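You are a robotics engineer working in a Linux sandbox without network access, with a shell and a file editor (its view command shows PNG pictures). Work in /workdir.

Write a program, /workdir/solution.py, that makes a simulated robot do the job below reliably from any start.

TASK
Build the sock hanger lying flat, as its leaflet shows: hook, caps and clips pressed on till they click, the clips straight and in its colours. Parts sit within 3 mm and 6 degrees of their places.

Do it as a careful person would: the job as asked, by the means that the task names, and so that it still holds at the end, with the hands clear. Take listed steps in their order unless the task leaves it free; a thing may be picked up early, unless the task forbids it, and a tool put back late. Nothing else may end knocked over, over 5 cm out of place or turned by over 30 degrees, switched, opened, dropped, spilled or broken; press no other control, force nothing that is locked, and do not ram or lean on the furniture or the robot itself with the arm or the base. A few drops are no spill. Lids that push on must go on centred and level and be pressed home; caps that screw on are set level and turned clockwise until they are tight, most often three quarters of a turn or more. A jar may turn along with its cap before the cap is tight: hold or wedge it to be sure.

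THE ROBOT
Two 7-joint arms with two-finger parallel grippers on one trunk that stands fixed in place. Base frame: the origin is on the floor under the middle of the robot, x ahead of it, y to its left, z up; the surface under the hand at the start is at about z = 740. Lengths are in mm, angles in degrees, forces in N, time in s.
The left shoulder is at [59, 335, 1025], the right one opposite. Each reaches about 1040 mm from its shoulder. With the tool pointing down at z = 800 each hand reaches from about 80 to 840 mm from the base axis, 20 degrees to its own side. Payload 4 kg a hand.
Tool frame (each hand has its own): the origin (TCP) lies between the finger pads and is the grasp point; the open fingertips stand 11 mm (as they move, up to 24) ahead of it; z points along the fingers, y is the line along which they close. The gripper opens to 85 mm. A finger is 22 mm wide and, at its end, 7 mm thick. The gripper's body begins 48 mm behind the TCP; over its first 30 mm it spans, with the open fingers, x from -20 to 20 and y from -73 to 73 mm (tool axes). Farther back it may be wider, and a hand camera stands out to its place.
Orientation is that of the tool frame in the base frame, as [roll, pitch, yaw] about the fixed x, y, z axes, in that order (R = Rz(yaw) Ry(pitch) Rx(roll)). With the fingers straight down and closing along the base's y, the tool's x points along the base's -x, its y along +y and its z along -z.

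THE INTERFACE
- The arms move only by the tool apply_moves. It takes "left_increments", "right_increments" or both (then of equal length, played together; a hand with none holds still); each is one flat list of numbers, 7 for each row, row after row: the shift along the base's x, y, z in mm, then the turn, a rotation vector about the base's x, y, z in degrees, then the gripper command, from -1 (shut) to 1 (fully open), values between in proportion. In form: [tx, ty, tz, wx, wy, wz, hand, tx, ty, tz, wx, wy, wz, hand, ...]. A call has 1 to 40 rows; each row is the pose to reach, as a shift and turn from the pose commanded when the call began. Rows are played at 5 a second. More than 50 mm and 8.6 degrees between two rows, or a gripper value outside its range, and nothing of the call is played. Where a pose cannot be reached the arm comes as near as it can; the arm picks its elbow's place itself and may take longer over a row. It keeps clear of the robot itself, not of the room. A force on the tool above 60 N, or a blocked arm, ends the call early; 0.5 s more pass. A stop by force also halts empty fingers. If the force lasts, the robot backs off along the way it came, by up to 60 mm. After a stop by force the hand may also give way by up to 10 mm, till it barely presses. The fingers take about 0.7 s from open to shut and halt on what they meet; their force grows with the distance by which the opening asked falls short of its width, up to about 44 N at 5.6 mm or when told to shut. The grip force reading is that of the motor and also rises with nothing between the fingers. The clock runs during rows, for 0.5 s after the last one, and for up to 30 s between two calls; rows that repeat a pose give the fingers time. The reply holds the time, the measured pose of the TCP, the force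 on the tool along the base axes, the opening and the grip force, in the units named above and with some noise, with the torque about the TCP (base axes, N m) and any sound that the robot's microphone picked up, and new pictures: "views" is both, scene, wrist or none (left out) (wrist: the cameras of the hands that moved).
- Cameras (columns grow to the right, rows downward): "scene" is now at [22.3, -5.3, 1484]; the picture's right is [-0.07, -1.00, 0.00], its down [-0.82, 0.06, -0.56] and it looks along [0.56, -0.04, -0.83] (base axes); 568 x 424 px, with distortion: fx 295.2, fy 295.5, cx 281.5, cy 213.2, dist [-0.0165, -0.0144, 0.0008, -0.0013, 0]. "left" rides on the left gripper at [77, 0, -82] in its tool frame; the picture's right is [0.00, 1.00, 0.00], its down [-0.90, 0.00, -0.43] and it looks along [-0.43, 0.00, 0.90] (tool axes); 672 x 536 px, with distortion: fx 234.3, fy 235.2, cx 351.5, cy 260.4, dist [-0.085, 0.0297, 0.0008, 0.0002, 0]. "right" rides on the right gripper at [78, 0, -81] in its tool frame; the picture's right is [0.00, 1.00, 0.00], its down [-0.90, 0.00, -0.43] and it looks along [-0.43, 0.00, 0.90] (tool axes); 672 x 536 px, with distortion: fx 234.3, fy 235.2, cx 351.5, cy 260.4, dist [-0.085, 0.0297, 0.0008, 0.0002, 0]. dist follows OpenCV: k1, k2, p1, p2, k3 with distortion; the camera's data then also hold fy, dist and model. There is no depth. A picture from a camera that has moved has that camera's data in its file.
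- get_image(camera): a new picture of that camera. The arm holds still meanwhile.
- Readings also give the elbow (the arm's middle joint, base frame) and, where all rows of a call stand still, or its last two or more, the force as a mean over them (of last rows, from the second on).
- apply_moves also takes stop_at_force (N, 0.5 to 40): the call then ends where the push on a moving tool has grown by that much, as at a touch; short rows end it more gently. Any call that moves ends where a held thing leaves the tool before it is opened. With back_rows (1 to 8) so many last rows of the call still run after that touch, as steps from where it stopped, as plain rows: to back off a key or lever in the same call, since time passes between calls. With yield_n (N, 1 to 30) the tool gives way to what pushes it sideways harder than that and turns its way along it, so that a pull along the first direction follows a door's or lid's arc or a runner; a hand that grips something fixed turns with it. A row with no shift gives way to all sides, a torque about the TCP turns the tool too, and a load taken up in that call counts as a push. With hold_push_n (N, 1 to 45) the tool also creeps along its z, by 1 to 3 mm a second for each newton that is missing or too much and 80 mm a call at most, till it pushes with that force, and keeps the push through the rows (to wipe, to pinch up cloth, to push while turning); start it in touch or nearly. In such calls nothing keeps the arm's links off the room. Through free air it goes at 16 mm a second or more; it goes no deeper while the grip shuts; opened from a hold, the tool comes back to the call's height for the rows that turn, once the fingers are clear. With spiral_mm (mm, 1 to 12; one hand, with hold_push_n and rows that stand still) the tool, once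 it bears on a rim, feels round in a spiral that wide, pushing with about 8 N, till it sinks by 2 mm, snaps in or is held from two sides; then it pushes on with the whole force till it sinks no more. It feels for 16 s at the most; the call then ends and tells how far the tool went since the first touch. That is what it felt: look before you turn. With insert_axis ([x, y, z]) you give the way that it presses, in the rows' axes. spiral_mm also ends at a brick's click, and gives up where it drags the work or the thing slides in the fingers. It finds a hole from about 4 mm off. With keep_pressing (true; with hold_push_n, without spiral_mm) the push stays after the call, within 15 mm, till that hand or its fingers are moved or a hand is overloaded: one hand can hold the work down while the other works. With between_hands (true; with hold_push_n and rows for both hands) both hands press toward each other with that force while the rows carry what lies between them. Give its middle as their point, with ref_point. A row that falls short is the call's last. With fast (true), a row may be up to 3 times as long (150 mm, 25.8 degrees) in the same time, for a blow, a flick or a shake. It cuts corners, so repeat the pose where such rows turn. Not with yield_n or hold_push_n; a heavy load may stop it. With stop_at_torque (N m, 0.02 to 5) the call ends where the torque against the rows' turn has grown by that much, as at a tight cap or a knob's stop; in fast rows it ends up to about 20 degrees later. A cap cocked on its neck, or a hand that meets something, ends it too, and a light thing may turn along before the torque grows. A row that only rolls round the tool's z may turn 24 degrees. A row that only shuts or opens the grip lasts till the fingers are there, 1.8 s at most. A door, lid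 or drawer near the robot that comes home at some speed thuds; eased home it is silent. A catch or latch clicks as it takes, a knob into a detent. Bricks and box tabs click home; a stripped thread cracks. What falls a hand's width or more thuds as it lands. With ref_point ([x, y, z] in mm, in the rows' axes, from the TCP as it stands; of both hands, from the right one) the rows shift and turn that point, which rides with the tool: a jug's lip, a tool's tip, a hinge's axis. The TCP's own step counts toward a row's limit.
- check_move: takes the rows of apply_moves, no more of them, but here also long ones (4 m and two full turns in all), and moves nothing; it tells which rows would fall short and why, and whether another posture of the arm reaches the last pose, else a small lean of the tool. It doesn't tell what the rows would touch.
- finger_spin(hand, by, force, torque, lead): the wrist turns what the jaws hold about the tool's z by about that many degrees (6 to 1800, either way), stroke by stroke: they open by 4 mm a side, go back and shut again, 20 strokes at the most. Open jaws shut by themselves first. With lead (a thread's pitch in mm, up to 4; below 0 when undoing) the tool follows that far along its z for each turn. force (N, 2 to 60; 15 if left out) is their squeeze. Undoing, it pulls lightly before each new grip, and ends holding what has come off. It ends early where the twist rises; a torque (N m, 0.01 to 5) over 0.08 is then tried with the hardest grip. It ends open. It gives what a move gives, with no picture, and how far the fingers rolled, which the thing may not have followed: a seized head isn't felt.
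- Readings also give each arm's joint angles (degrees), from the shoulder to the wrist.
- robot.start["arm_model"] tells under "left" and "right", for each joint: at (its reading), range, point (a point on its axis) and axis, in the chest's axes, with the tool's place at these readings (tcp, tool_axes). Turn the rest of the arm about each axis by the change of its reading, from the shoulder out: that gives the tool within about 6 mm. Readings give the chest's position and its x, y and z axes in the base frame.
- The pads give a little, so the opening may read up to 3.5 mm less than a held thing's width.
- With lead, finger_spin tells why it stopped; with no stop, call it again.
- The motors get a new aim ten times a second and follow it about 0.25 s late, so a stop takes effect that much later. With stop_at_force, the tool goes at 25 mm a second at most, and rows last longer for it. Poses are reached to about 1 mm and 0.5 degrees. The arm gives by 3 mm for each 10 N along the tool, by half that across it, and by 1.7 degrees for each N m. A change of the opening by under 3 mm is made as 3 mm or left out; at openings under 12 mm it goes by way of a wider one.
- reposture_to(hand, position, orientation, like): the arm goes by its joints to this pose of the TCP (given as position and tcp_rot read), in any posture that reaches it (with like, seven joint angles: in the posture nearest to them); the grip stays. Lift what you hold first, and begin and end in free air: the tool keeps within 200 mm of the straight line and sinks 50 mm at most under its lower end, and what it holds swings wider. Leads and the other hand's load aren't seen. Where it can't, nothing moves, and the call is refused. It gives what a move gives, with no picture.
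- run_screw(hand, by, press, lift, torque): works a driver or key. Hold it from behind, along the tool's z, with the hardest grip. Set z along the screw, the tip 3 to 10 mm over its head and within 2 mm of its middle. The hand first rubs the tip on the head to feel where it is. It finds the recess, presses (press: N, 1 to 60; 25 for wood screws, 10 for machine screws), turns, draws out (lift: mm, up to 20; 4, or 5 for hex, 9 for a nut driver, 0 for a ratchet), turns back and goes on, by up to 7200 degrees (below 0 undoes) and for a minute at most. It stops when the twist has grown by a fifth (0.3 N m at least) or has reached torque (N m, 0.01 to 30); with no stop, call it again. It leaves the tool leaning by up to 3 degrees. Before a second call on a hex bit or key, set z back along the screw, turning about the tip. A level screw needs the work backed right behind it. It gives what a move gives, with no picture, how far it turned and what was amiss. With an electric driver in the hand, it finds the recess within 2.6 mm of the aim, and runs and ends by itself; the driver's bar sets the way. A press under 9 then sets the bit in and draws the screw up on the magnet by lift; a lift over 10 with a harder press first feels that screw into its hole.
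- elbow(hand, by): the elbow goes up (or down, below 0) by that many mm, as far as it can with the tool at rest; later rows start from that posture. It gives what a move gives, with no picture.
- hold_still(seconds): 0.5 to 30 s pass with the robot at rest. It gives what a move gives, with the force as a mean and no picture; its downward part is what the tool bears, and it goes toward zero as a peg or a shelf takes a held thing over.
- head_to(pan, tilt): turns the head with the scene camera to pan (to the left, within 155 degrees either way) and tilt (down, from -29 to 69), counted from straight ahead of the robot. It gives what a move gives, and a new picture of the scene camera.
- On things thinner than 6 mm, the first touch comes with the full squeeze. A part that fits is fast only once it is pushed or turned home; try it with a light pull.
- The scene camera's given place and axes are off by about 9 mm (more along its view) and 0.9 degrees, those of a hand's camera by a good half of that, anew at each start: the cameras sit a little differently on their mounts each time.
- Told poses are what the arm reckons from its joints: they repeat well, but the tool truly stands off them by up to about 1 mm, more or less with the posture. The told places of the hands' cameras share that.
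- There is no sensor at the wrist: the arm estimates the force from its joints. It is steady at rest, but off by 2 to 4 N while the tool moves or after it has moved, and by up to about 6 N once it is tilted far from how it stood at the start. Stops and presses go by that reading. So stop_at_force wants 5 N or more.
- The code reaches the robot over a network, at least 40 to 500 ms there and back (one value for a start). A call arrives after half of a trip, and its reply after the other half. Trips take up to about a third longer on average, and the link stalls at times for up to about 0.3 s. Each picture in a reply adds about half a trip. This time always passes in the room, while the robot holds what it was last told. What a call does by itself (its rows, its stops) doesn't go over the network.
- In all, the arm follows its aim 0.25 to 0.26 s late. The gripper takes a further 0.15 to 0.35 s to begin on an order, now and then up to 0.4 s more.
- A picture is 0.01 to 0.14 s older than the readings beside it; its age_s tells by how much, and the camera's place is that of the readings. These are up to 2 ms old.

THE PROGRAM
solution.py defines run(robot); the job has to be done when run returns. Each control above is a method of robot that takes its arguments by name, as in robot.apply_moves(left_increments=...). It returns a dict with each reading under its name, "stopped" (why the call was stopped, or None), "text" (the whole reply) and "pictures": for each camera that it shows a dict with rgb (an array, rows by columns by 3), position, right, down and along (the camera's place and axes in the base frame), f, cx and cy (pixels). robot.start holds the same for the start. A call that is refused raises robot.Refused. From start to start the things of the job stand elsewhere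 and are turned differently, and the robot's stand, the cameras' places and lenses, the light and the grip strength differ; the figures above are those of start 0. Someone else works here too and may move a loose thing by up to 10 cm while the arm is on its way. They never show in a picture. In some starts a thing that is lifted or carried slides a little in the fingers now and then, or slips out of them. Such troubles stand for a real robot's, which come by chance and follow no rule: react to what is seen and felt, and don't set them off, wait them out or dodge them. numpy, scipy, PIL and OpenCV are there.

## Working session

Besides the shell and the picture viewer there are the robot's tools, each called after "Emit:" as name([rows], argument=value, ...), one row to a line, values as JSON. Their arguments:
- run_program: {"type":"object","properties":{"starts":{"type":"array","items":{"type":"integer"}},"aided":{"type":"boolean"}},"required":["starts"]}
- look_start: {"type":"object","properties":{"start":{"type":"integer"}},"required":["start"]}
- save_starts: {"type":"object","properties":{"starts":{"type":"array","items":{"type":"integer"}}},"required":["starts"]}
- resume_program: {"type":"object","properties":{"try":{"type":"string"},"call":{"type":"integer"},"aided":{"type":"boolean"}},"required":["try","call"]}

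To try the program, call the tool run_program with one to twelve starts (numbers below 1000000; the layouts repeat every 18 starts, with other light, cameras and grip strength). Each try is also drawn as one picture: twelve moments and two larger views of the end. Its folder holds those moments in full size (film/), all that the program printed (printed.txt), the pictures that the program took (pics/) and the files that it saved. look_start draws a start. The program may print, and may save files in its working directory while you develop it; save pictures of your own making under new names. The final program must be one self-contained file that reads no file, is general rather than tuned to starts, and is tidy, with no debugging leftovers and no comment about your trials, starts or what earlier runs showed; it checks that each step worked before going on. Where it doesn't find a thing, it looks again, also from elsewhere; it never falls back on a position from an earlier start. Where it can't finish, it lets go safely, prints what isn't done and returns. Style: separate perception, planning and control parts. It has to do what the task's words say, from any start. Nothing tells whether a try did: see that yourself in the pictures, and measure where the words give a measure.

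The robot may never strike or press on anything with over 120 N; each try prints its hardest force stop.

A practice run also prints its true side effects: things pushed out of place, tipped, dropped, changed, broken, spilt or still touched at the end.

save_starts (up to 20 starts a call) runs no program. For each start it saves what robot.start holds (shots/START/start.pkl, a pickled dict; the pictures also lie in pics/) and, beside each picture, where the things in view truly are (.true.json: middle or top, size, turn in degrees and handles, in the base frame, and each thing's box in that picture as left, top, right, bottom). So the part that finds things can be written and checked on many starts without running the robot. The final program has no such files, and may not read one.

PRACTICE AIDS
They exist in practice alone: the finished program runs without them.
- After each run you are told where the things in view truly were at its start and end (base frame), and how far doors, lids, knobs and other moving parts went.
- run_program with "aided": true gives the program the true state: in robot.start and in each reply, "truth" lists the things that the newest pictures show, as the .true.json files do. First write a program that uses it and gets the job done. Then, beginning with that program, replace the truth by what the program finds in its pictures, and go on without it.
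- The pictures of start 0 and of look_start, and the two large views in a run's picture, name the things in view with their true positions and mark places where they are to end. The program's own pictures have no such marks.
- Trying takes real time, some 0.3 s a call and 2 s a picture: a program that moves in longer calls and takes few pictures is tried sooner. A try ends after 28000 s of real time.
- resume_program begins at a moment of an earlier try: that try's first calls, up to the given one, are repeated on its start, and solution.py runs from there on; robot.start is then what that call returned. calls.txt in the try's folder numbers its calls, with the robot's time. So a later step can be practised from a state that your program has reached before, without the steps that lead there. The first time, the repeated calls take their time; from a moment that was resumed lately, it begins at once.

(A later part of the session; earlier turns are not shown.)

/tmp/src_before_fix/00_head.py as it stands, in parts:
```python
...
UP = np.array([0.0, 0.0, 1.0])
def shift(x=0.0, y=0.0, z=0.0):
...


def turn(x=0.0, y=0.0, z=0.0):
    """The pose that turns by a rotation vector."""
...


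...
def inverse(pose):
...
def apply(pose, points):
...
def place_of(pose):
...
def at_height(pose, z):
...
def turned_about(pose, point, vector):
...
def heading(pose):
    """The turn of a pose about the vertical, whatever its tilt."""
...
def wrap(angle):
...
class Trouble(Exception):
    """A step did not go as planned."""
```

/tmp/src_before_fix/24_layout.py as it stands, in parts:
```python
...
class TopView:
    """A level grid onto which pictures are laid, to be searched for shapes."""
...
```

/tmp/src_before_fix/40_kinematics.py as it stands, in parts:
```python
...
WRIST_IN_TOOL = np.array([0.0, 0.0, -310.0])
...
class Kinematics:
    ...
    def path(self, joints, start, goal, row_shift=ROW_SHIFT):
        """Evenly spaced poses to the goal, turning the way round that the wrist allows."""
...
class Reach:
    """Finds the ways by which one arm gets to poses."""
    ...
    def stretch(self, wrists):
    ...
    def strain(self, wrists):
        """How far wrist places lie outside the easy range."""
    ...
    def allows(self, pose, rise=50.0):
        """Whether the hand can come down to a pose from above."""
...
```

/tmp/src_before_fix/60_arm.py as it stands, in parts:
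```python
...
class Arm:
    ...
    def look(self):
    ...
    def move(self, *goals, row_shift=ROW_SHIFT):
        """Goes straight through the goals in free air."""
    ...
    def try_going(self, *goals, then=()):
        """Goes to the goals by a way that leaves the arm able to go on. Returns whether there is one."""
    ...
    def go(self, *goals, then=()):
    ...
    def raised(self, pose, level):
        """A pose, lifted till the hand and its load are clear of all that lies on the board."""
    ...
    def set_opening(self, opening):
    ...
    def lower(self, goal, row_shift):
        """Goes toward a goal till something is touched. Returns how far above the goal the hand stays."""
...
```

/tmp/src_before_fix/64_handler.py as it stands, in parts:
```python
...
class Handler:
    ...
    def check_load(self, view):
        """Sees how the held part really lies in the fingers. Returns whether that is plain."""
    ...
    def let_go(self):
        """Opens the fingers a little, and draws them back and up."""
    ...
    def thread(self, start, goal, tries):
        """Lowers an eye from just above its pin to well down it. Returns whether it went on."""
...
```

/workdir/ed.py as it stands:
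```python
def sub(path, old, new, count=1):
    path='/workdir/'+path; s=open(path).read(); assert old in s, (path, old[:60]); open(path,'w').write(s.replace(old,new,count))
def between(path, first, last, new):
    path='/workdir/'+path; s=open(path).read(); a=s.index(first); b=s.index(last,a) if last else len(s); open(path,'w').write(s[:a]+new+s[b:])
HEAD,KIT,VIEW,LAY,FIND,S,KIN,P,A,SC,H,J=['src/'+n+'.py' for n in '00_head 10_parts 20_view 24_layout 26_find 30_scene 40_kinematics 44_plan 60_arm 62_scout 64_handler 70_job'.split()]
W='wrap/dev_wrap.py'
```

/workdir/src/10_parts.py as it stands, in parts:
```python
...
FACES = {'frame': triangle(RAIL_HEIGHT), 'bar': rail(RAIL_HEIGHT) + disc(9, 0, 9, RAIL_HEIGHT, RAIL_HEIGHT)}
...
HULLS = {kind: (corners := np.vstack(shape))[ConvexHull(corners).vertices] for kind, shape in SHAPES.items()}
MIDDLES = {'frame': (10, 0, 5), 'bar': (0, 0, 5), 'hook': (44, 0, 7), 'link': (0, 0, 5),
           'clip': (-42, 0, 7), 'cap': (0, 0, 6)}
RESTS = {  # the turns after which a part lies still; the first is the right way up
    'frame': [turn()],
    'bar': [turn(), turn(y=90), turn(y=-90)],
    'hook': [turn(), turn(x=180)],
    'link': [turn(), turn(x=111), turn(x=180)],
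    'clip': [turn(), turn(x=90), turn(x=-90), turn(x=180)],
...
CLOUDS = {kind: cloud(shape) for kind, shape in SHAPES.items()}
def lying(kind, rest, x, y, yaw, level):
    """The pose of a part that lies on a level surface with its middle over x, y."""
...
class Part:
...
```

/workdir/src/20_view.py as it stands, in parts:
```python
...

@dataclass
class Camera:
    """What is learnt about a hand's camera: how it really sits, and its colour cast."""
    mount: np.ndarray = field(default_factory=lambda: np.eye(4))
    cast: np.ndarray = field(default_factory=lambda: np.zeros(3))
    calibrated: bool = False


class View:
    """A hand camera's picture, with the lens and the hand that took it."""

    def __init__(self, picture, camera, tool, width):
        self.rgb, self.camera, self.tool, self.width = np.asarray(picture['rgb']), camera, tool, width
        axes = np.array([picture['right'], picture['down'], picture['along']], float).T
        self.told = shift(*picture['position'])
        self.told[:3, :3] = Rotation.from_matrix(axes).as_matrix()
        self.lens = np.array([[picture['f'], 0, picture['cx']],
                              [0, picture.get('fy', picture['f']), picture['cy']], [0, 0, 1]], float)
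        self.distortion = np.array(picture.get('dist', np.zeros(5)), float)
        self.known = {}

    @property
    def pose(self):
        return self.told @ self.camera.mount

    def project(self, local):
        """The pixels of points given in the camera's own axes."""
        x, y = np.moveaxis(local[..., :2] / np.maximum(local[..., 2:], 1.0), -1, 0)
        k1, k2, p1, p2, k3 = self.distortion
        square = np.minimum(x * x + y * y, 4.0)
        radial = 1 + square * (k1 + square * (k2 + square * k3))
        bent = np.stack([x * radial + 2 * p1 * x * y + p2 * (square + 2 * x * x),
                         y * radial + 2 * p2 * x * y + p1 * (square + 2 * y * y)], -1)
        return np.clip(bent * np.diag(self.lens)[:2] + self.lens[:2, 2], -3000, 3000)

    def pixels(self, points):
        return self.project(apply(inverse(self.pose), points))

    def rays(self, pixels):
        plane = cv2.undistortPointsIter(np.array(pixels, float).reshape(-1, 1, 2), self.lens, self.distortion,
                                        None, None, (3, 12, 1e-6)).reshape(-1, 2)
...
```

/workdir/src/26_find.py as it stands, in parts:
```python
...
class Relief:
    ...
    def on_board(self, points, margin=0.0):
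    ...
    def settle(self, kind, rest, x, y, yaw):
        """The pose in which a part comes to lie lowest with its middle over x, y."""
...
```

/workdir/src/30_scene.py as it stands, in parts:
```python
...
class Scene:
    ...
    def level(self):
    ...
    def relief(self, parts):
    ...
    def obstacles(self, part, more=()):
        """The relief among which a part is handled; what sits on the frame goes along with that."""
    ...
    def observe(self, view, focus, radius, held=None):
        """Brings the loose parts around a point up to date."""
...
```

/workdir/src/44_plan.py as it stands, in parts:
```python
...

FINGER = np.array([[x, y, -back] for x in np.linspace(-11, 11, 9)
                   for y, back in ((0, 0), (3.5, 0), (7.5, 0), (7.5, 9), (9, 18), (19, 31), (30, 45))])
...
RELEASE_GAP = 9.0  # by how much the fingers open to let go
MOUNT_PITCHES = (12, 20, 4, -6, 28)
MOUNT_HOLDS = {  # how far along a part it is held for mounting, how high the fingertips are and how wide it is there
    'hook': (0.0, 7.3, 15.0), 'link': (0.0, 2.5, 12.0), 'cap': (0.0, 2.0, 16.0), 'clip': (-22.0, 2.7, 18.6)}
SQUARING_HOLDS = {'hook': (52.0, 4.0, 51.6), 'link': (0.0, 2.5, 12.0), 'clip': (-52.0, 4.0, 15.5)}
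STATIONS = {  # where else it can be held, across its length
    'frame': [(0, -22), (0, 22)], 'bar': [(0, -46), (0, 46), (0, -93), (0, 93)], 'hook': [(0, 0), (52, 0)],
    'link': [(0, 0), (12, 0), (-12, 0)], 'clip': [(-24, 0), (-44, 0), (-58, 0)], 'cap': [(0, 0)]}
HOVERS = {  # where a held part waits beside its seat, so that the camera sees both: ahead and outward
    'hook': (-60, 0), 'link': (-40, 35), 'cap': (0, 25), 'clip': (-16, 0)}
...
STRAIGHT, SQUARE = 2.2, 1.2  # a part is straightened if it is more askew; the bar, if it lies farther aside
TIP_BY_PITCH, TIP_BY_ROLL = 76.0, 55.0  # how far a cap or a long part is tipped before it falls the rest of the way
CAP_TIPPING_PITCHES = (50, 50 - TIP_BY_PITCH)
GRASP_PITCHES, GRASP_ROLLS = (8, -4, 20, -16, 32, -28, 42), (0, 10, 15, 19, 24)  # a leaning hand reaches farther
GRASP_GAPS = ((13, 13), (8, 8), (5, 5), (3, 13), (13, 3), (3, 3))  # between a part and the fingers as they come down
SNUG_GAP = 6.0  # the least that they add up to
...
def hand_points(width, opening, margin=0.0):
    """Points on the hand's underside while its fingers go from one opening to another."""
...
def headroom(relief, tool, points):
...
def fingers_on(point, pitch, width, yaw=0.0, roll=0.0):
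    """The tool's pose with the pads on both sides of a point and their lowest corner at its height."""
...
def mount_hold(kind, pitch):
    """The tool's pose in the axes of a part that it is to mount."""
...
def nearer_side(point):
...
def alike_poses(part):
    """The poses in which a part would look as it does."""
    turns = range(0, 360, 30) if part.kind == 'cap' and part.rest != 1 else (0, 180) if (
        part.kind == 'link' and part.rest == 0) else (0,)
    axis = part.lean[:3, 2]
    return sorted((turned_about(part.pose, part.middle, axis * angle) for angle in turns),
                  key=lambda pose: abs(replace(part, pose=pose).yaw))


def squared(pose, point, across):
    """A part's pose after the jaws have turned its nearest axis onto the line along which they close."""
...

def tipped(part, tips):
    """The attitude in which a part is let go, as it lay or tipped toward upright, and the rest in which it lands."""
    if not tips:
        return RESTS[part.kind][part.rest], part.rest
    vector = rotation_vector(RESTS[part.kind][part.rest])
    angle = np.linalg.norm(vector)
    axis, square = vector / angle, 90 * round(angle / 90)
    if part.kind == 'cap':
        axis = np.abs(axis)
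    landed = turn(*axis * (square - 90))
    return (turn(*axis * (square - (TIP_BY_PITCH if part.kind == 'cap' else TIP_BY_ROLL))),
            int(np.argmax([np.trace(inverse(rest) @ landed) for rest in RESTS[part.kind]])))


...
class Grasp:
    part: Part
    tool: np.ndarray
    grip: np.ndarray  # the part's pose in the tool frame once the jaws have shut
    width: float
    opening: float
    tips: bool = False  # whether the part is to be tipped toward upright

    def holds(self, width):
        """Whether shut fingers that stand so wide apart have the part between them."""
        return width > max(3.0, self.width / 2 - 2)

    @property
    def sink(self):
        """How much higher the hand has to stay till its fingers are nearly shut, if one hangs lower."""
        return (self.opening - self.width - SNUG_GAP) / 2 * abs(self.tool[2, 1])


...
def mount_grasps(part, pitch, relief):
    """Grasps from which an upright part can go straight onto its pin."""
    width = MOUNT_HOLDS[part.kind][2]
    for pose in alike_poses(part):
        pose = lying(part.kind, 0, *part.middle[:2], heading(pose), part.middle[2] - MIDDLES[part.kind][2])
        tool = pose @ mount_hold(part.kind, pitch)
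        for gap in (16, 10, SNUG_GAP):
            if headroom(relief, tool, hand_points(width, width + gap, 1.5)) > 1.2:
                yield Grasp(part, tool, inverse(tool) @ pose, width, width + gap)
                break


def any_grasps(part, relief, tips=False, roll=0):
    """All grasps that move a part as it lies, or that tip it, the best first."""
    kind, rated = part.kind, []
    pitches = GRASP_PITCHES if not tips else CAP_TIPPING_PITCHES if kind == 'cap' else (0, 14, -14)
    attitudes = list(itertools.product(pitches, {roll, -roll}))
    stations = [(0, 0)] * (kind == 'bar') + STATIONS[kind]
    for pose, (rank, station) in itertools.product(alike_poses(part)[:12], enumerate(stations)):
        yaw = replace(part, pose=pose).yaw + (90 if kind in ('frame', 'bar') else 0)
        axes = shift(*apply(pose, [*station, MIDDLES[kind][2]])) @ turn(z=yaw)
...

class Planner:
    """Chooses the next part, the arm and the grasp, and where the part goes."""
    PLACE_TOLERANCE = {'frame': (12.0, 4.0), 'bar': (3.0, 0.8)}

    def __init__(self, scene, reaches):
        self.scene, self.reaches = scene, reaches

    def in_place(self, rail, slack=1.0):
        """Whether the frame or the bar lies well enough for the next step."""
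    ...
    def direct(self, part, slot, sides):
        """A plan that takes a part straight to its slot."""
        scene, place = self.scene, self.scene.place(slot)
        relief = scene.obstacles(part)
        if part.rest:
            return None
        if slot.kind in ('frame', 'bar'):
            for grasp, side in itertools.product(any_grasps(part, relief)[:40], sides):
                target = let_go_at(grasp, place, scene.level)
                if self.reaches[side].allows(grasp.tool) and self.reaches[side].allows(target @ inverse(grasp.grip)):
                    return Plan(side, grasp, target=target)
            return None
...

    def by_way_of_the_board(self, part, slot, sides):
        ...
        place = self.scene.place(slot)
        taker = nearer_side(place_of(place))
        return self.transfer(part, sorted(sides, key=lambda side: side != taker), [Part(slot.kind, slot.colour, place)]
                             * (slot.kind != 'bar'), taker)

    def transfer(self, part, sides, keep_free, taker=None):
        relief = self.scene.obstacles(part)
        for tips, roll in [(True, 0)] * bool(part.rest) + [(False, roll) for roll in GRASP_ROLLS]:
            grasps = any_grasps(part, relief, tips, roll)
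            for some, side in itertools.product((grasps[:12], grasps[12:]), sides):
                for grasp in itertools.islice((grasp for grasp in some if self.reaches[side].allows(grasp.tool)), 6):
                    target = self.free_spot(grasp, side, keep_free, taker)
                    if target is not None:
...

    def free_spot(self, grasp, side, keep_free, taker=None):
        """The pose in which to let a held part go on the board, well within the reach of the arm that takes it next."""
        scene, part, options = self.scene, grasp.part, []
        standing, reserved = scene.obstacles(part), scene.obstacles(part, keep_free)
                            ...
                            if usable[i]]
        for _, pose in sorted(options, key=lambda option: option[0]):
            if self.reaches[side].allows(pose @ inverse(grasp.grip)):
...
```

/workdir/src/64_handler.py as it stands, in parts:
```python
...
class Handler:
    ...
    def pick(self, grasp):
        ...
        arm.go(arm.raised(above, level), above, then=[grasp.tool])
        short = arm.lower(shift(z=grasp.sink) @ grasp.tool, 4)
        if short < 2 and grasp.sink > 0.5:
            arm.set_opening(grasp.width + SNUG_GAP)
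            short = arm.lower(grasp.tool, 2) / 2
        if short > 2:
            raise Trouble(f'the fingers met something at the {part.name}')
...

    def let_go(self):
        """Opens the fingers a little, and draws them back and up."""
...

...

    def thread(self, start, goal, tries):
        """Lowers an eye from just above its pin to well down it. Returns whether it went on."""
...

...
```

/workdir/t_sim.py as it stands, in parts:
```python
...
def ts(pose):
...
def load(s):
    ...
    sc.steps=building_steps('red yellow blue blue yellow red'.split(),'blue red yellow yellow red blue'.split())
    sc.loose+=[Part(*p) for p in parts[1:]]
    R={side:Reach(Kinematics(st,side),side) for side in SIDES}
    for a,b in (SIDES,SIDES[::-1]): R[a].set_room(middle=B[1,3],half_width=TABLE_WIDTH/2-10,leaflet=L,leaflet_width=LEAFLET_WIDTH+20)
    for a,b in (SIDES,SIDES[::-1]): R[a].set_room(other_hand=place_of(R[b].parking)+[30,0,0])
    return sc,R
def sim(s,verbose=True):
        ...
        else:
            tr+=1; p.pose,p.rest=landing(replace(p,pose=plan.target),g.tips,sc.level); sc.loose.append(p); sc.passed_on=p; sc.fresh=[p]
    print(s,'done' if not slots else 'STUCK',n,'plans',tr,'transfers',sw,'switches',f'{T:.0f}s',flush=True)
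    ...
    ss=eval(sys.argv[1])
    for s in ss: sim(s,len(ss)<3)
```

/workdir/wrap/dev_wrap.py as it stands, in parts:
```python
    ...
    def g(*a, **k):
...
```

```bash
cd /workdir && cat > /tmp/e3.py <<'EOF'
from ed import *
between(P,"STATIONS = {","HOVERS = {","""STATIONS = {  # where else it can be held, across its length
    'frame': [(0, -22), (0, 22)], 'bar': [(0, 0), (0, -46), (0, 46), (0, -93), (0, 93)], 'hook': [(0, 0), (52, 0)],
    'link': [(0, 0), (12, 0), (-12, 0)], 'clip': [(-24, 0), (-44, 0), (-58, 0)], 'cap': [(0, 0)]}
""")
between(P,"TIP_BY_PITCH, TIP_BY_ROLL","GRASP_PITCHES, GRASP_ROLLS","")
between(P,"def tipped(","@dataclass\nclass Grasp:",'''@dataclass
class Handling:
    """How a part is held to be laid down again."""
    attitude: np.ndarray  # in which it is let go
    rest: int  # in which it then lands
    stations: list
    leans: list  # the hand's yaw against the part, and its pitch
    height: float = -2.0  # of the fingertips above the part's underside, at least
    gap: float = RELEASE_GAP

    def landing(self, kind, pose, level):
        """The pose in which a part comes to lie: it falls about its lowest corner."""
        foot = HULLS[kind][np.argmin(apply(pose, HULLS[kind])[:, 2])]
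        flat = lying(kind, self.rest, 0, 0, heading(pose @ inverse(self.attitude)), level)
        return shift(*(apply(pose, foot) - apply(flat, foot))[:2]) @ flat


def either_way(pitches):
    return [(yaw, pitch) for pitch in pitches for yaw in (0, 180)]


def carrying(part):
    """Moves a part as it lies."""
    return Handling(RESTS[part.kind][part.rest], part.rest, STATIONS[part.kind], either_way(GRASP_PITCHES))


def rolling(axis, stations, height):
    """Rolls a long part off its side, till its edge and the lower finger stand on the board together."""
    lean = np.degrees(np.arctan2(FINGER_THICKNESS, height))
    return Handling(turn(*lean * np.array(axis)), 0, stations, either_way((0, 14, -14)), height)


def upending(sense, station):
    """Swings a part that lies upside down over its eye, and stands it on that, leaning the right way."""
    leans = [(90 - 90 * sense, pitch) for pitch in (58, 50, 66)]
    return Handling(turn(y=65 * sense), 0, [station], leans, gap=2 * RELEASE_GAP)


TIPPINGS = {  # for each rest but the upright one
    ('cap', 1): Handling(turn(y=14), 0, STATIONS['cap'], [(0, -26), (180, 50)]),
    ('cap', 2): Handling(turn(y=104), 1, STATIONS['cap'], [(0, -26), (180, 50)]),
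    ('bar', 1): rolling((0, 1, 0), STATIONS['bar'], 11.0),
    ('bar', 2): rolling((0, -1, 0), STATIONS['bar'], 11.0),
    ('link', 1): rolling((1, 0, 0), STATIONS['link'], 8.5),
    ('clip', 1): rolling((1, 0, 0), [(-46, 0), (-54, 0)], 10.5),
    ('clip', 2): rolling((-1, 0, 0), [(-46, 0), (-54, 0)], 10.5),
    ('clip', 3): upending(1, (-56, 0)),
    ('link', 2): upending(1, (-12, 0)),
    ('hook', 1): upending(-1, (52, 0))}


def next_hold(kind, rest, yaw):
    """About how the hand will come for a part that lies with its middle over the origin."""
    if rest == 0 and kind in MOUNT_HOLDS:
        return lying(kind, rest, 0, 0, yaw, 0) @ mount_hold(kind, MOUNT_PITCHES[0])
    flip, pitch = TIPPINGS[kind, rest].leans[0] if rest else (0, 0)
    return fingers_on((0, 0, 2), pitch, 16, yaw + flip)


''')
sub(P,"FINGER = np.array(","FINGER_THICKNESS = 7.0\nFINGER = np.array(")
sub(P,"    tips: bool = False  # whether the part is to be tipped toward upright\n","    handling: Handling\n")
sub(P,"yield Grasp(part, tool, inverse(tool) @ pose, width, width + gap)","yield Grasp(part, tool, inverse(tool) @ pose, width, width + gap, carrying(part))")
sub(P,"""    turns = range(0, 360, 30) if part.kind == 'cap' and part.rest != 1 else (0, 180) if (
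        part.kind == 'link' and part.rest == 0) else (0,)
""","""    turns = range(0, 360, 360 if part.rest == 1 else {'cap': 30, 'link': 180}.get(part.kind, 360))
""")
between(P,"def any_grasps(","class Planner:",'''def any_grasps(part, relief, handling, roll=0):
    """All grasps by which a part can be handled so, the best first."""
    kind, rated = part.kind, []
    for pose, (rank, station) in itertools.product(alike_poses(part), enumerate(handling.stations)):
        yaw = replace(part, pose=pose).yaw + (90 if kind in FACES else 0)
        axes = shift(*apply(pose, [*station, MIDDLES[kind][2]])) @ turn(z=yaw)
        points = apply(inverse(axes) @ pose, CLOUDS[kind])
        points = points[(np.abs(points[:, 0]) < 10) & (np.abs(points[:, 1]) < 28)]
        width = float(np.ptp(points[:, 1]))
        middle = apply(axes, [0, (points[:, 1].min() + points[:, 1].max()) / 2, 0])
        bottom, top = axes[2, 3] + points[:, 2].min(), axes[2, 3] + points[:, 2].max()
        for (order, (flip, pitch)), lean in itertools.product(enumerate(handling.leans), {roll, -roll}):
            centred = fingers_on((*middle[:2], 0), pitch, width, yaw + flip, lean)
            slant, held = abs(centred[2, 1]) / 2, squared(pose, middle, centred[:3, 1])
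            for left, right in GRASP_GAPS:
                tool = shift(*axes[:3, 1] * (left - right) / 2) @ centred
                room = min(headroom(relief, tool, hand_points(width, width + gap, 1.5)) + slant * (gap - SNUG_GAP)
                           for gap in (left + right, SNUG_GAP))
                height = max((1.0 if roll else 2.0) - room, bottom + handling.height)
                if top - height < max(3.5, 2 + slant * width):
                    continue
                grasp = Grasp(part, shift(z=height) @ tool, inverse(shift(z=height) @ centred) @ held,
                              width, width + left + right, handling)
                drop = apply(let_go_at(grasp, handling.attitude, 0.0), HULLS[kind])[:, 2].min()
                if drop < 8:
                    rated.append((4 * max(0.0, 7 - top + height) + 15 / left + 15 / right + rank + order / 4 + drop
                                  + abs(wrap(yaw + flip)) / 90, grasp))
    return [grasp for _, grasp in sorted(rated, key=lambda pair: pair[0])]


def let_go_at(grasp, pose, level):
    """A held part's pose, raised or lowered till it or the hand just meets a level.

    The fingers need room to open, unless one lies under the part: that one stays down, and only the other gives way.
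    """
    tool = pose @ inverse(grasp.grip)
    gap, room = (0, 0) if abs(tool[2, 1]) > 0.5 else (grasp.handling.gap, 1)
    hand = apply(tool, hand_points(grasp.width, grasp.width + gap))
    return shift(z=level - min(apply(pose, HULLS[grasp.part.kind])[:, 2].min(), hand[:, 2].min() - room)) @ pose


''')
sub(P,"any_grasps(part, relief)[:40]","any_grasps(part, relief, carrying(part))[:40]")
sub(P,"""        for tips, roll in [(True, 0)] * bool(part.rest) + [(False, roll) for roll in GRASP_ROLLS]:
            grasps = any_grasps(part, relief, tips, roll)
""","""        ways = [(TIPPINGS[part.kind, part.rest], 0)] if part.rest else []
        for handling, roll in ways + [(carrying(part), roll) for roll in GRASP_ROLLS]:
            grasps = any_grasps(part, relief, handling, roll)
""")
between(P,"        scene, part, options = self.scene, grasp.part, []","        for _, pose in sorted(options",'''        scene, part, handling, options = self.scene, grasp.part, grasp.handling, []
        standing, reserved = scene.obstacles(part), scene.obstacles(part, keep_free)
        spots = apply(scene.board, TopView((0, 0, 0), (156, 420), 12).points.reshape(-1, 3))
        spots = spots[reserved.space(spots) > 16]
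        for yaw in heading(scene.board) + np.arange(-180, 180, 30):
            pose = let_go_at(grasp, turn(z=yaw) @ handling.attitude, 0.0)
            landed = handling.landing(part.kind, pose, 0.0)
            centring = shift(*-apply(landed, MIDDLES[part.kind])[:2])
            pose, tool = centring @ pose, centring @ pose @ inverse(grasp.grip)
            footprint = spots[:, None] + apply(centring @ landed, CLOUDS[part.kind][::40])
            hand = apply(tool, hand_points(grasp.width, grasp.width + handling.gap))
            hand = spots[:, None] + np.vstack([hand[hand[:, 2] < 30][::3], place_of(tool)])
            space = np.minimum(reserved.space(footprint).min(1), standing.space(hand).min(1) + 7)
            wrists, later = (spots + apply(hold, WRIST_IN_TOOL)
                             for hold in (tool, next_hold(part.kind, handling.rest, yaw)))
            cost = (4 * np.maximum(0, 26 - space) + 0.5 * self.reaches[side].strain(wrists)
                    + self.reaches[taker or side].strain(later)
                    + 0.15 * abs(yaw) + 0.04 * np.linalg.norm(spots - part.middle, axis=1))
            usable = ((space > 12) & standing.on_board(footprint, 8).all(1)
                      & (self.reaches[side].stretch(wrists) < Reach.LONGEST - 8))
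            options += [(cost[i], shift(*spots[i]) @ pose) for i in np.argsort(cost + 1e6 * ~usable)[[0, 8, 40]]
                        if usable[i]]
''')
between(H,"    def let_go(self):","    def thread(",'''    def let_go(self, gap=RELEASE_GAP):
        """Opens the fingers a little, and draws them back and up."""
        arm = self.arm
        arm.set_opening(arm.width + gap)
        arm.grasp = None
        back = arm.pose @ shift(z=-22) if arm.pose[2, 2] > -0.85 else shift(z=14) @ arm.pose
        arm.move(back, arm.raised(back, self.scene.level), row_shift=15)

    def lay_down(self, target):
        """Carries the held part to a pose on the board and lets it go there."""
        arm, scene, grasp = self.arm, self.scene, self.arm.grasp
        part, handling, tool = grasp.part, grasp.handling, target @ inverse(grasp.grip)
        over, landed = arm.raised(tool, scene.level), handling.landing(part.kind, target, scene.level)
        if over[2, 3] > arm.pose[2, 3] + 12:
            arm.try_going(at_height(arm.pose, over[2, 3]))
        arm.go(over, then=[tool])
        view = arm.look()
        self.check_load(view)
        part.pose = arm.held.pose
        scene.observe(view, apply(landed, MIDDLES[part.kind]), 100, arm.held)
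        if scene.obstacles(part).space(apply(landed, CLOUDS[part.kind])).min() < 3:
            raise Trouble(f'something lies where the {part.name} was to go')
        tool = let_go_at(grasp, target, scene.level) @ inverse(grasp.grip)
        arm.move(shift(z=22) @ tool)
        arm.lower(tool, 4)
        part.pose, part.rest = handling.landing(part.kind, arm.held.pose, scene.level), handling.rest
        part.doubted = False
        scene.loose.append(part)
        scene.fresh, scene.passed_on = [], part
        self.let_go(handling.gap)

''')
sub(H,"""        short = arm.lower(shift(z=grasp.sink) @ grasp.tool, 4)
""","""        short = arm.lower(shift(z=grasp.sink) @ grasp.tool, 4)
        if short > 2:  # the force reading errs in motion, so a touch counts only if it comes again
            arm.move(shift(z=4) @ arm.pose)
            short = arm.lower(shift(z=grasp.sink) @ grasp.tool, 2)
""")
sub('t_sim.py',"p.pose,p.rest=landing(replace(p,pose=plan.target),g.tips,sc.level)","p.pose,p.rest=g.handling.landing(p.kind,plan.target,sc.level),g.handling.rest")
sub('t_sim.py',"    sc.loose+=[Part(*p) for p in parts[1:]]\n","""    sc.loose+=[Part(*p) for p in parts[1:]]
    for p in sc.loose:
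        if p.kind=='link' and p.rest==2: p.pose=turned_about(p.pose,p.middle,180*UP)@turn(x=222); p.rest=1
        if len(sys.argv)>2 and p.kind in ('link','hook','clip'): r=len(RESTS[p.kind])-1; p.pose,p.rest=sc.relief([]).settle(p.kind,r,*p.middle[:2],p.yaw),r
""")
EOF
python3 /tmp/e3.py; grep -n "thread_link" -A14 runs/019_start*/log.txt | grep -B1 "< thread_link True" | head -3; (timeout 550 python3 t_sim.py '[0,5,8]' & timeout 550 python3 t_sim.py '[1]' flip | cut -c1-190; wait)
```

```text
runs/019_start0/log.txt-336-    #178 332s r 3 [440.8 -165.9 787.6 y-0.1 p5.1 r0.2] F [-2.  0. 10.] w12.1 {'stop_at_force': 8}  
runs/019_start0/log.txt:337:  < thread_link True (0.0s)
--
0 done 27 plans 8 transfers 5 switches 4s
5 done 25 plans 6 transfers 5 switches 3s
8 done 28 plans 9 transfers 4 switches 4s
0.3s l red clip r3 t0 [620 159 763.0 h0] [599 92 774.3 y73 p58 r-0] w16/42 -> [770 333 751.6 h31][735 312 810.7 y-149 p-57 r-0]
0.3s l blue clip r3 t0 [574 251 763.0 h0] [565 275 776.4 y-70 p8 r-0] w18/44 -> [578 336 763.0 h0][566 314 776.4 y61 p8 r-0]
0.2s l red clip r3 t0 [554 -36 763.0 h0] [575 -44 776.4 y-22 p8 r-0] w18/44 -> [601 396 763.0 h0][590 415 776.4 y121 p8 r-0]
0.3s r teal hook r1 t0 [754 -164 763.0 h0] [787 -128 774.5 y47 p20 r-0] w51/77 -> [601 -248 763.0 h0][600 -199 774.5 y91 p20 r-0]
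0.3s r teal hook r1 t0 [601 -248 763.0 h0] [600 -184 772.5 y-89 p58 r-0] w51/77 -> [574 -33 751.6 h-89][574 -68 805.2 y-89 p-57 r-0]
0.1s r teal hook r0 t0 [574 -28 749.0 h-89] [574 -24 782.6 y-89 p20 r-0] w15/31 -> the hook
0.1s r teal bar r0 t0 [509 82 749.0 h1] [514 81 776.0 y91 p8 r-0] w27/53 -> [578 84 749.0 h1][583 83 776.0 y91 p8 r-0]
0.5s r grey link r2 t0 [784 -316 762.0 h0] [780 -315 778.1 y-88 p8 r10] w12/38 -> [745 -286 762.0 h0][744 -287 778.5 y31 p8 r-0]
0.4s r grey link r2 t0 [745 -286 762.0 h0] [744 -287 776.5 y31 p8 r-0] w12/38 -> [745 -286 762.0 h0][744 -287 776.5 y31 p8 r-0]
0.3s r grey link r2 t0 [745 -286 762.0 h0] [744 -287 776.5 y31 p8 r-0] w12/38 -> [745 -286 762.0 h0][744 -287 776.5 y31 p8 r-0]
0.3s r grey link r2 t0 [745 -286 762.0 h0] [744 -287 776.5 y31 p8 r-0] w12/38 -> [745 -286 762.0 h0][744 -287 776.5 y31 p8 r-0]
0.3s r grey link r2 t0 [745 -286 762.0 h0] [744 -287 776.5 y31 p8 r-0] w12/38 -> [745 -286 762.0 h0][744 -287 776.5 y31 p8 r-0]
0.3s r grey link r2 t0 [745 -286 762.0 h0] [744 -287 776.5 y31 p8 r-0] w12/38 -> [745 -286 762.0 h0][744 -287 776.5 y31 p8 r-0]
0.3s r grey link r2 t0 [745 -286 762.0 h0] [744 -287 776.5 y31 p8 r-0] w12/38 -> [745 -286 762.0 h0][744 -287 776.5 y31 p8 r-0]
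0.3s r grey link r2 t0 [745 -286 762.0 h0] [744 -287 776.5 y31 p8 r-0] w12/38 -> [745 -286 762.0 h0][744 -287 776.5 y31 p8 r-0]
0.3s r grey link r2 t0 [745 -286 762.0 h0] [744 -287 776.5 y31 p8 r-0] w12/38 -> [745 -286 762.0 h0][744 -287 776.5 y31 p8 r-0]
0.3s r grey link r2 t0 [745 -286 762.0 h0] [744 -287 776.5 y31 p8 r-0] w12/38 -> [745 -286 762.0 h0][744 -287 776.5 y31 p8 r-0]
0.3s r grey link r2 t0 [745 -286 762.0 h0] [744 -287 776.5 y31 p8 r-0] w12/38 -> [745 -286 762.0 h0][744 -287 776.5 y31 p8 r-0]
0.3s r grey link r2 t0 [745 -286 762.0 h0] [744 -287 776.5 y31 p8 r-0] w12/38 -> [745 -286 762.0 h0][744 -287 776.5 y31 p8 r-0]
0.3s r grey link r2 t0 [745 -286 762.0 h0] [744 -287 776.5 y31 p8 r-0] w12/38 -> [745 -286 762.0 h0][744 -287 776.5 y31 p8 r-0]
0.3s r grey link r2 t0 [745 -286 762.0 h0] [744 -287 776.5 y31 p8 r-0] w12/38 -> [745 -286 762.0 h0][744 -287 776.5 y31 p8 r-0]
0.3s r grey link r2 t0 [745 -286 762.0 h0] [744 -287 776.5 y31 p8 r-0] w12/38 -> [745 -286 762.0 h0][744 -287 776.5 y31 p8 r-0]
0.3s r grey link r2 t0 [745 -286 762.0 h0] [744 -287 776.5 y31 p8 r-0] w12/38 -> [745 -286 762.0 h0][744 -287 776.5 y31 p8 r-0]
0.3s r grey link r2 t0 [745 -286 762.0 h0] [744 -287 776.5 y31 p8 r-0] w12/38 -> [745 -286 762.0 h0][744 -287 776.5 y31 p8 r-0]
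0.3s r grey link r2 t0 [745 -286 762.0 h0] [744 -287 776.5 y31 p8 r-0] w12/38 -> [745 -286 762.0 h0][744 -287 776.5 y31 p8 r-0]
0.3s r grey link r2 t0 [745 -286 762.0 h0] [744 -287 776.5 y31 p8 r-0] w12/38 -> [745 -286 762.0 h0][744 -287 776.5 y31 p8 r-0]
0.3s r grey link r2 t0 [745 -286 762.0 h0] [744 -287 776.5 y31 p8 r-0] w12/38 -> [745 -286 762.0 h0][744 -287 776.5 y31 p8 r-0]
0.3s r grey link r2 t0 [745 -286 762.0 h0] [744 -287 776.5 y31 p8 r-0] w12/38 -> [745 -286 762.0 h0][744 -287 776.5 y31 p8 r-0]
0.3s r grey link r2 t0 [745 -286 762.0 h0] [744 -287 776.5 y31 p8 r-0] w12/38 -> [745 -286 762.0 h0][744 -287 776.5 y31 p8 r-0]
0.3s r grey link r2 t0 [745 -286 762.0 h0] [744 -287 776.5 y31 p8 r-0] w12/38 -> [745 -286 762.0 h0][744 -287 776.5 y31 p8 r-0]
0.3s r grey link r2 t0 [745 -286 762.0 h0] [744 -287 776.5 y31 p8 r-0] w12/38 -> [745 -286 762.0 h0][744 -287 776.5 y31 p8 r-0]
0.3s r grey link r2 t0 [745 -286 762.0 h0] [744 -287 776.5 y31 p8 r-0] w12/38 -> [745 -286 762.0 h0][744 -287 776.5 y31 p8 r-0]
0.3s r grey link r2 t0 [745 -286 762.0 h0] [744 -287 776.5 y31 p8 r-0] w12/38 -> [745 -286 762.0 h0][744 -287 776.5 y31 p8 r-0]
0.3s r grey link r2 t0 [745 -286 762.0 h0] [744 -287 776.5 y31 p8 r-0] w12/38 -> [745 -286 762.0 h0][744 -287 776.5 y31 p8 r-0]
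0.3s r grey link r2 t0 [745 -286 762.0 h0] [744 -287 776.5 y31 p8 r-0] w12/38 -> [745 -286 762.0 h0][744 -287 776.5 y31 p8 r-0]
0.3s r grey link r2 t0 [745 -286 762.0 h0] [744 -287 776.5 y31 p8 r-0] w12/38 -> [745 -286 762.0 h0][744 -287 776.5 y31 p8 r-0]
0.3s r grey link r2 t0 [745 -286 762.0 h0] [744 -287 776.5 y31 p8 r-0] w12/38 -> [745 -286 762.0 h0][744 -287 776.5 y31 p8 r-0]
0.3s r grey link r2 t0 [745 -286 762.0 h0] [744 -287 776.5 y31 p8 r-0] w12/38 -> [745 -286 762.0 h0][744 -287 776.5 y31 p8 r-0]
0.3s r grey link r2 t0 [745 -286 762.0 h0] [744 -287 776.5 y31 p8 r-0] w12/38 -> [745 -286 762.0 h0][744 -287 776.5 y31 p8 r-0]
0.3s r grey link r2 t0 [745 -286 762.0 h0] [744 -287 776.5 y31 p8 r-0] w12/38 -> [745 -286 762.0 h0][744 -287 776.5 y31 p8 r-0]
0.3s r grey link r2 t0 [745 -286 762.0 h0] [744 -287 776.5 y31 p8 r-0] w12/38 -> [745 -286 762.0 h0][744 -287 776.5 y31 p8 r-0]
0.3s r grey link r2 t0 [745 -286 762.0 h0] [744 -287 776.5 y31 p8 r-0] w12/38 -> [745 -286 762.0 h0][744 -287 776.5 y31 p8 r-0]
0.3s r grey link r2 t0 [745 -286 762.0 h0] [744 -287 776.5 y31 p8 r-0] w12/38 -> [745 -286 762.0 h0][744 -287 776.5 y31 p8 r-0]
0.3s r grey link r2 t0 [745 -286 762.0 h0] [744 -287 776.5 y31 p8 r-0] w12/38 -> [745 -286 762.0 h0][744 -287 776.5 y31 p8 r-0]
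0.3s r grey link r2 t0 [745 -286 762.0 h0] [744 -287 776.5 y31 p8 r-0] w12/38 -> [745 -286 762.0 h0][744 -287 776.5 y31 p8 r-0]
0.3s r grey link r2 t0 [745 -286 762.0 h0] [744 -287 776.5 y31 p8 r-0] w12/38 -> [745 -286 762.0 h0][744 -287 776.5 y31 p8 r-0]
0.3s r grey link r2 t0 [745 -286 762.0 h0] [744 -287 776.5 y31 p8 r-0] w12/38 -> [745 -286 762.0 h0][744 -287 776.5 y31 p8 r-0]
0.3s r grey link r2 t0 [745 -286 762.0 h0] [744 -287 776.5 y31 p8 r-0] w12/38 -> [745 -286 762.0 h0][744 -287 776.5 y31 p8 r-0]
0.3s r grey link r2 t0 [745 -286 762.0 h0] [744 -287 776.5 y31 p8 r-0] w12/38 -> [745 -286 762.0 h0][744 -287 776.5 y31 p8 r-0]
0.3s r grey link r2 t0 [745 -286 762.0 h0] [744 -287 776.5 y31 p8 r-0] w12/38 -> [745 -286 762.0 h0][744 -287 776.5 y31 p8 r-0]
0.3s r grey link r2 t0 [745 -286 762.0 h0] [744 -287 776.5 y31 p8 r-0] w12/38 -> [745 -286 762.0 h0][744 -287 776.5 y31 p8 r-0]
0.3s r grey link r2 t0 [745 -286 762.0 h0] [744 -287 776.5 y31 p8 r-0] w12/38 -> [745 -286 762.0 h0][744 -287 776.5 y31 p8 r-0]
0.3s r grey link r2 t0 [745 -286 762.0 h0] [744 -287 776.5 y31 p8 r-0] w12/38 -> [745 -286 762.0 h0][744 -287 776.5 y31 p8 r-0]
0.3s r grey link r2 t0 [745 -286 762.0 h0] [744 -287 776.5 y31 p8 r-0] w12/38 -> [745 -286 762.0 h0][744 -287 776.5 y31 p8 r-0]
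0.3s r grey link r2 t0 [745 -286 762.0 h0] [744 -287 776.5 y31 p8 r-0] w12/38 -> [745 -286 762.0 h0][744 -287 776.5 y31 p8 r-0]
0.3s r grey link r2 t0 [745 -286 762.0 h0] [744 -287 776.5 y31 p8 r-0] w12/38 -> [745 -286 762.0 h0][744 -287 776.5 y31 p8 r-0]
0.3s r grey link r2 t0 [745 -286 762.0 h0] [744 -287 776.5 y31 p8 r-0] w12/38 -> [745 -286 762.0 h0][744 -287 776.5 y31 p8 r-0]
0.3s r grey link r2 t0 [745 -286 762.0 h0] [744 -287 776.5 y31 p8 r-0] w12/38 -> [745 -286 762.0 h0][744 -287 776.5 y31 p8 r-0]
0.3s r grey link r2 t0 [745 -286 762.0 h0] [744 -287 776.5 y31 p8 r-0] w12/38 -> [745 -286 762.0 h0][744 -287 776.5 y31 p8 r-0]
0.3s r grey link r2 t0 [745 -286 762.0 h0] [744 -287 776.5 y31 p8 r-0] w12/38 -> [745 -286 762.0 h0][744 -287 776.5 y31 p8 r-0]
0.3s r grey link r2 t0 [745 -286 762.0 h0] [744 -287 776.5 y31 p8 r-0] w12/38 -> [745 -286 762.0 h0][744 -287 776.5 y31 p8 r-0]
0.3s r grey link r2 t0 [745 -286 762.0 h0] [744 -287 776.5 y31 p8 r-0] w12/38 -> [745 -286 762.0 h0][744 -287 776.5 y31 p8 r-0]
0.3s r grey link r2 t0 [745 -286 762.0 h0] [744 -287 776.5 y31 p8 r-0] w12/38 -> [745 -286 762.0 h0][744 -287 776.5 y31 p8 r-0]
0.3s r grey link r2 t0 [745 -286 762.0 h0] [744 -287 776.5 y31 p8 r-0] w12/38 -> [745 -286 762.0 h0][744 -287 776.5 y31 p8 r-0]
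0.3s r grey link r2 t0 [745 -286 762.0 h0] [744 -287 776.5 y31 p8 r-0] w12/38 -> [745 -286 762.0 h0][744 -287 776.5 y31 p8 r-0]
0.3s r grey link r2 t0 [745 -286 762.0 h0] [744 -287 776.5 y31 p8 r-0] w12/38 -> [745 -286 762.0 h0][744 -287 776.5 y31 p8 r-0]
0.3s r grey link r2 t0 [745 -286 762.0 h0] [744 -287 776.5 y31 p8 r-0] w12/38 -> [745 -286 762.0 h0][744 -287 776.5 y31 p8 r-0]
0.3s r grey link r2 t0 [745 -286 762.0 h0] [744 -287 776.5 y31 p8 r-0] w12/38 -> [745 -286 762.0 h0][744 -287 776.5 y31 p8 r-0]
0.3s r grey link r2 t0 [745 -286 762.0 h0] [744 -287 776.5 y31 p8 r-0] w12/38 -> [745 -286 762.0 h0][744 -287 776.5 y31 p8 r-0]
0.3s r grey link r2 t0 [745 -286 762.0 h0] [744 -287 776.5 y31 p8 r-0] w12/38 -> [745 -286 762.0 h0][744 -287 776.5 y31 p8 r-0]
1 STUCK 70 plans 69 transfers 2 switches 21s
```

```bash
cd /workdir && cat > /tmp/q.py <<'EOF'
import sys; sys.path.insert(0,'/workdir')
from t_sim import *
sc,R=load(1); pl=Planner(sc,R)
sc.loose=[sc.frame]
for kind in ('link','clip','hook'):
  r=len(RESTS[kind])-1
  p=Part(kind,'grey',lying(kind,r,745,-286,31,sc.level),r)
  gs=any_grasps(p,sc.relief([]),TIPPINGS[kind,r])
  print(kind,len(gs))
  for g in gs[:30:3]: print(ts(g.tool),g.opening,R['right'].allows(g.tool),R['right'].stretch(apply(g.tool,WRIST_IN_TOOL)).round(), apply(let_go_at(g,g.handling.attitude,0),HULLS[kind])[:,2].min().round(1))
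EOF
python3 /tmp/q.py
```

```text
link 36
[722 -300 774.3 y31 p58 r-0] 38.0 False 456.0 0.0
[768 -272 774.3 y-149 p58 r0] 38.0 False 957.0 0.0
[725 -298 776.0 y31 p50 r-0] 28.0 False 471.0 0.0
[768 -272 774.3 y-149 p58 r0] 28.000000000000004 False 957.0 0.0
[722 -300 774.3 y31 p58 r-0] 22.0 False 456.0 0.0
[725 -298 776.0 y31 p50 r-0] 22.0 False 471.0 0.0
[720 -301 772.2 y31 p66 r-0] 22.0 False 450.0 0.0
[768 -272 774.3 y-149 p58 r0] 22.000000000000004 False 957.0 0.0
[765 -274 776.0 y-149 p50 r0] 22.000000000000004 False 928.0 0.0
[770 -271 772.2 y-149 p66 r0] 22.000000000000004 False 984.0 0.0
clip 18
[721 -301 774.3 y31 p58 r-0] 41.800000000000004 False 455.0 0.0
[718 -302 772.2 y31 p66 r-0] 31.800000000000004 False 448.0 0.0
[718 -296 774.3 y31 p58 r-0] 31.800000000000004 False 451.0 0.0
[715 -298 772.2 y31 p66 r-0] 31.800000000000004 False 445.0 0.0
[721 -301 774.3 y31 p58 r-0] 21.800000000000004 False 455.0 0.0
[726 -303 776.0 y31 p50 r-0] 31.800000000000004 False 473.0 5.7
hook 12
[762 -276 772.5 y-149 p58 r-0] 77.4351626148624 False 951.0 0.0
[764 -275 770.7 y-149 p66 r-0] 67.4351626148624 False 977.0 0.0
[759 -272 772.5 y-149 p58 r-0] 67.4351626148624 False 949.0 0.0
[761 -270 770.7 y-149 p66 r-0] 67.4351626148624 False 976.0 0.0
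```

```bash
cd /workdir && cat > /tmp/e4.py <<'EOF'
from ed import *
between(P,"def next_hold(","@dataclass\nclass Grasp:",'''def next_hold(part):
    """About how the hand will come for a part."""
    if part.rest == 0 and part.kind in MOUNT_HOLDS:
        return part.pose @ mount_hold(part.kind, MOUNT_PITCHES[0])
    handling = TIPPINGS[part.kind, part.rest] if part.rest else carrying(part)
    flip, pitch = handling.leans[0]
    point = apply(part.pose, [*handling.stations[0], MIDDLES[part.kind][2]])
    return fingers_on(point, pitch, 16, part.yaw + flip + (90 if part.kind in FACES else 0))


''')
between(P,"            landed = handling.landing(part.kind, pose, 0.0)","            hand = apply(tool, hand_points(grasp.width, grasp.width + handling.gap))",'''            landed = replace(part, pose=handling.landing(part.kind, pose, 0.0), rest=handling.rest)
            pose, landed.pose = (shift(*-landed.middle[:2]) @ each for each in (pose, landed.pose))
            tool, again = pose @ inverse(grasp.grip), next_hold(landed)
            footprint = spots[:, None] + apply(landed.pose, CLOUDS[part.kind][::40])
''')
between(P,"            wrists, later = (spots",None,'''            wrists = spots + apply(tool, WRIST_IN_TOOL)
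            cost = (4 * np.maximum(0, 26 - space) + 0.5 * giver.strain(wrists)
                    + taker.strain(spots + apply(again, WRIST_IN_TOOL))
                    + 0.15 * abs(yaw) + 0.04 * np.linalg.norm(spots - part.middle, axis=1))
            usable = (space > 12) & standing.on_board(footprint, 8).all(1) & (giver.stretch(wrists) < Reach.LONGEST - 8)
            options += [(cost[i], shift(*spots[i]), pose, again)
                        for i in np.argsort(cost + 1e6 * ~usable)[[0, 8, 40, 120]] if usable[i]]
        options.sort(key=lambda option: option[0])
        for takers in ([taker], [giver], []):
            for _, spot, pose, again in options:
                if giver.allows(spot @ pose @ inverse(grasp.grip)) and all(arm.allows(spot @ again) for arm in takers):
                    return spot @ pose
        return None
''')
sub(P,"""        standing, reserved = scene.obstacles(part), scene.obstacles(part, keep_free)
""","""        giver, taker = self.reaches[side], self.reaches[next_side or side]
        standing, reserved = scene.obstacles(part), scene.obstacles(part, keep_free)
""")
sub(P,"def free_spot(self, grasp, side, keep_free, taker=None):","def free_spot(self, grasp, side, keep_free, next_side=None):")
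sub(P,"def transfer(self, part, sides, keep_free, taker=None):","def transfer(self, part, sides, keep_free, next_side=None):")
sub(P,"self.free_spot(grasp, side, keep_free, taker)","self.free_spot(grasp, side, keep_free, next_side)")
sub(P,"""        taker = nearer_side(place_of(place))
        return self.transfer(part, sorted(sides, key=lambda side: side != taker), [Part(slot.kind, slot.colour, place)]
                             * (slot.kind != 'bar'), taker)
""","""        next_side = nearer_side(place_of(place))
        keep_free = [] if slot.kind == 'bar' else [Part(slot.kind, slot.colour, place)]
        return self.transfer(part, sorted(sides, key=lambda side: side != next_side), keep_free, next_side)
""")
sub('t_sim.py',"n<70","n<90")
sub('t_sim.py',"len(ss)<3","len(ss)<2")
EOF
python3 /tmp/e4.py; (timeout 570 python3 t_sim.py 'list(range(18))' > /tmp/a.txt & timeout 570 python3 t_sim.py '[1,0,3,5,7,12,14,16]' flip > /tmp/b.txt; wait); cut -c1-200 /tmp/a.txt /tmp/b.txt
```

```text
0 done 27 plans 8 transfers 5 switches 4s
1 done 26 plans 7 transfers 7 switches 3s
2 done 26 plans 7 transfers 4 switches 3s
3 done 29 plans 10 transfers 4 switches 4s
4 done 25 plans 6 transfers 3 switches 2s
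5 done 25 plans 6 transfers 5 switches 2s
6 done 28 plans 9 transfers 6 switches 3s
7 done 27 plans 8 transfers 7 switches 3s
8 done 28 plans 9 transfers 4 switches 3s
9 done 26 plans 7 transfers 4 switches 2s
10 done 27 plans 8 transfers 5 switches 3s
11 done 26 plans 7 transfers 3 switches 3s
12 done 29 plans 10 transfers 5 switches 3s
13 done 24 plans 5 transfers 6 switches 2s
14 done 28 plans 9 transfers 6 switches 3s
15 done 26 plans 7 transfers 4 switches 2s
16 done 30 plans 11 transfers 4 switches 4s
17 done 27 plans 8 transfers 5 switches 4s
1 done 48 plans 29 transfers 13 switches 11s
0 done 47 plans 28 transfers 10 switches 11s
3 done 49 plans 30 transfers 13 switches 10s
5 done 44 plans 25 transfers 9 switches 8s
7 done 44 plans 25 transfers 11 switches 8s
12 done 44 plans 25 transfers 8 switches 8s
14 done 49 plans 30 transfers 5 switches 10s
16 done 46 plans 27 transfers 5 switches 9s
```

```bash
cd /workdir && for r in 019_start0 019_start3 019_start4 019_start5 019_start6 019_start9; do echo $r; ./lg $r g "< thread_link|seat the .* link" | head -12 | tr '\n' ' ' | sed 's/ t0.0//g; s/thread_link//g; s/(0.[0-9]s)//g' | cut -c1-700; echo; done; ./lg 019_start0 318 346
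```

```text
019_start0
337: <  True  343: seat the right link [-0.3 0.2 0.0 h-0.4] 400: <  True  406: seat the left link [0.2 -0.1 0.0 h0.5] 

019_start3
305: <  True  311: seat the right link [0.2 0.6 0.0 h-1.1] 369: <  True  375: seat the left link [-0.1 -0.3 0.0 h0.8] 

019_start4
276: <  True  282: seat the right link [-0.2 -0.2 0.0 h-0.7] 341: <  True  347: seat the left link [-0.1 -0.6 0.0 h0.8] 3594:seat the left link [0.3 -1.3 0.0 h2.6] 3603:seat the right link [-0.2 -1.0 0.0 h2.4] 3630: seat the right link [-1.2 -2.3 0.0 h2.4] 3647:seat the left link [-0.1 1.5 0.0 h-0.3] 3656:seat the right link [0.1 0.7 0.0 h-0.4] 

019_start5
311: <  True  317: seat the left link [-0.3 -0.1 0.0 h0.8] 1580: <  False  1607: <  False  1678: <  False  2103: <  False  3796: <  False  3815: <  True  3821: seat the right link None 3972: <  True  3978: seat the right link [-0.1 -0.2 0.0 h-0.8] 

019_start6
339: <  True  345: seat the left link [-0.6 -0.5 0.0 h0.7] 403: <  True  409: seat the right link [0.4 -0.6 0.0 h-0.1] 1165:seat the left link [0.8 3.5 0.0 h-3.1] 1174:seat the right link [0.1 2.1 0.0 h-2.6] 1201: seat the right link [0.1 2.3 0.0 h-3.1] 1217:seat the left link [0.5 -0.8 0.0 h1.0] 1226:seat the right link [0.0 -0.8 0.0 h-0.5] 

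019_start9
342: <  False  361: <  True  367: seat the left link [0.2 0.3 0.0 h0.2] 549: <  True  555: seat the right link [0.3 0.5 0.0 h-0.8] 1212:seat the left link [0.6 3.3 0.0 h-3.4] 1221:seat the right link [0.4 3.0 0.0 h-3.5] 1248: seat the right link [-1.3 3.0 0.0 h-3.7] 1264:seat the left link [0.4 -0.8 0.0 h1.0] 1273:seat the right link [-0.1 -0.7 0.0 h-0.6] 

 #169 319s r 1 [554.3 -404.7 776.6 y-0.3 p4.0 r0.1] F [-1. 1. 2.] w12.1
 #170 320s r 6 [554.5 -404.7 818.6 y-0.3 p4.0 r0.1] F [-2. 2. -0.] w12.1
> mount <the right link>
 #171 323s r 10 [400.7 -202.5 808.9 y0.1 p3.7 r-0.0] F [-2. 0. 2.] w12.1
 #172 picture 173_right
 held grey link r0 [401.6 -202.8 783.2 h0.5 t2.4] s0.77 moved [ 0.52 -0.23 1.55] [0.1 2.09 0.4 ]
 track frame 0.97 [489.7 -16.5 h0.1] moved [0.5 0.7 0.0 h0.2]
 track bar 0.96 [393.6 -16.1 h-0.2] moved [0.1 0.4 0.0 h-0.1]
 > thread_link <the right link> 3
 #173 325s r 4 [436.2 -165.0 810.8 y-0.2 p11.2 r-0.2] F [-3. 0. -2.] w12.1
 > thread [436.8 -165.7 804.9 y-0.3 p11.1 r0.0] [436.8 -165.7 796.4 y-0.3 p11.1 r0.0] 3
 #174 326s r 2 [436.8 -165.7 805.0 y-0.2 p11.1 r-0.2] F [-3. 0. -0.] w12.1
 #175 328s r 7 [436.4 -166.0 796.1 y-0.3 p11.1 r0.3] F [-1. 2. 2.] w12.1 s8
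 < thread True (0.0s)
 > thread [437.6 -166.4 796.4 y-0.3 p11.1 r0.0] [440.0 -166.4 785.5 y-0.3 p6.1 r0.0] 6
 #176 329s r 2 [437.7 -166.1 796.2 y-0.3 p11.1 r0.3] F [-2. 1. 2.] w12.1
 #177 331s r 9 [440.5 -166.0 788.1 y-0.1 p5.8 r0.1] F [-3. 1. 8.] w12.1 s8
 < thread True (0.0s)
 #178 332s r 3 [440.8 -165.9 787.6 y-0.1 p5.1 r0.2] F [-2. 0. 10.] w12.1 s8
 < thread_link True (0.0s)
 #179 334s r 1 [440.9 -165.9 787.6 y-0.1 p5.0 r0.1] F [-2. 1. 1.] w20.7
 #180 336s r 5 [440.2 -166.7 812.7 y-0.1 p5.5 r0.1] F [-1. 2. -2.] w20.7
 #181 338s r 1 [440.3 -166.7 812.6 y-0.1 p5.5 r0.1] F [-1. 2. -2.] w85.2
 #182 picture 183_right
 track frame 0.96 [489.8 -16.3 h0.2] moved [0.1 0.2 0.0 h0.0]
 seat the right link [-0.3 0.2 0.0 h-0.4]
 > fill <the right link> grey link r0 [442.0 -166.6 759.3 h0.1] s0.79
< next_plan Plan(left G(grey link r0 [610.6 410.0 h55.0] s0.83 tool[609.7 408.8 776.8 y55.0 p8.0 r-0.0] w12.0 o38.0) -> [567.6 380.7 h-30.0]) (0.3s)
```

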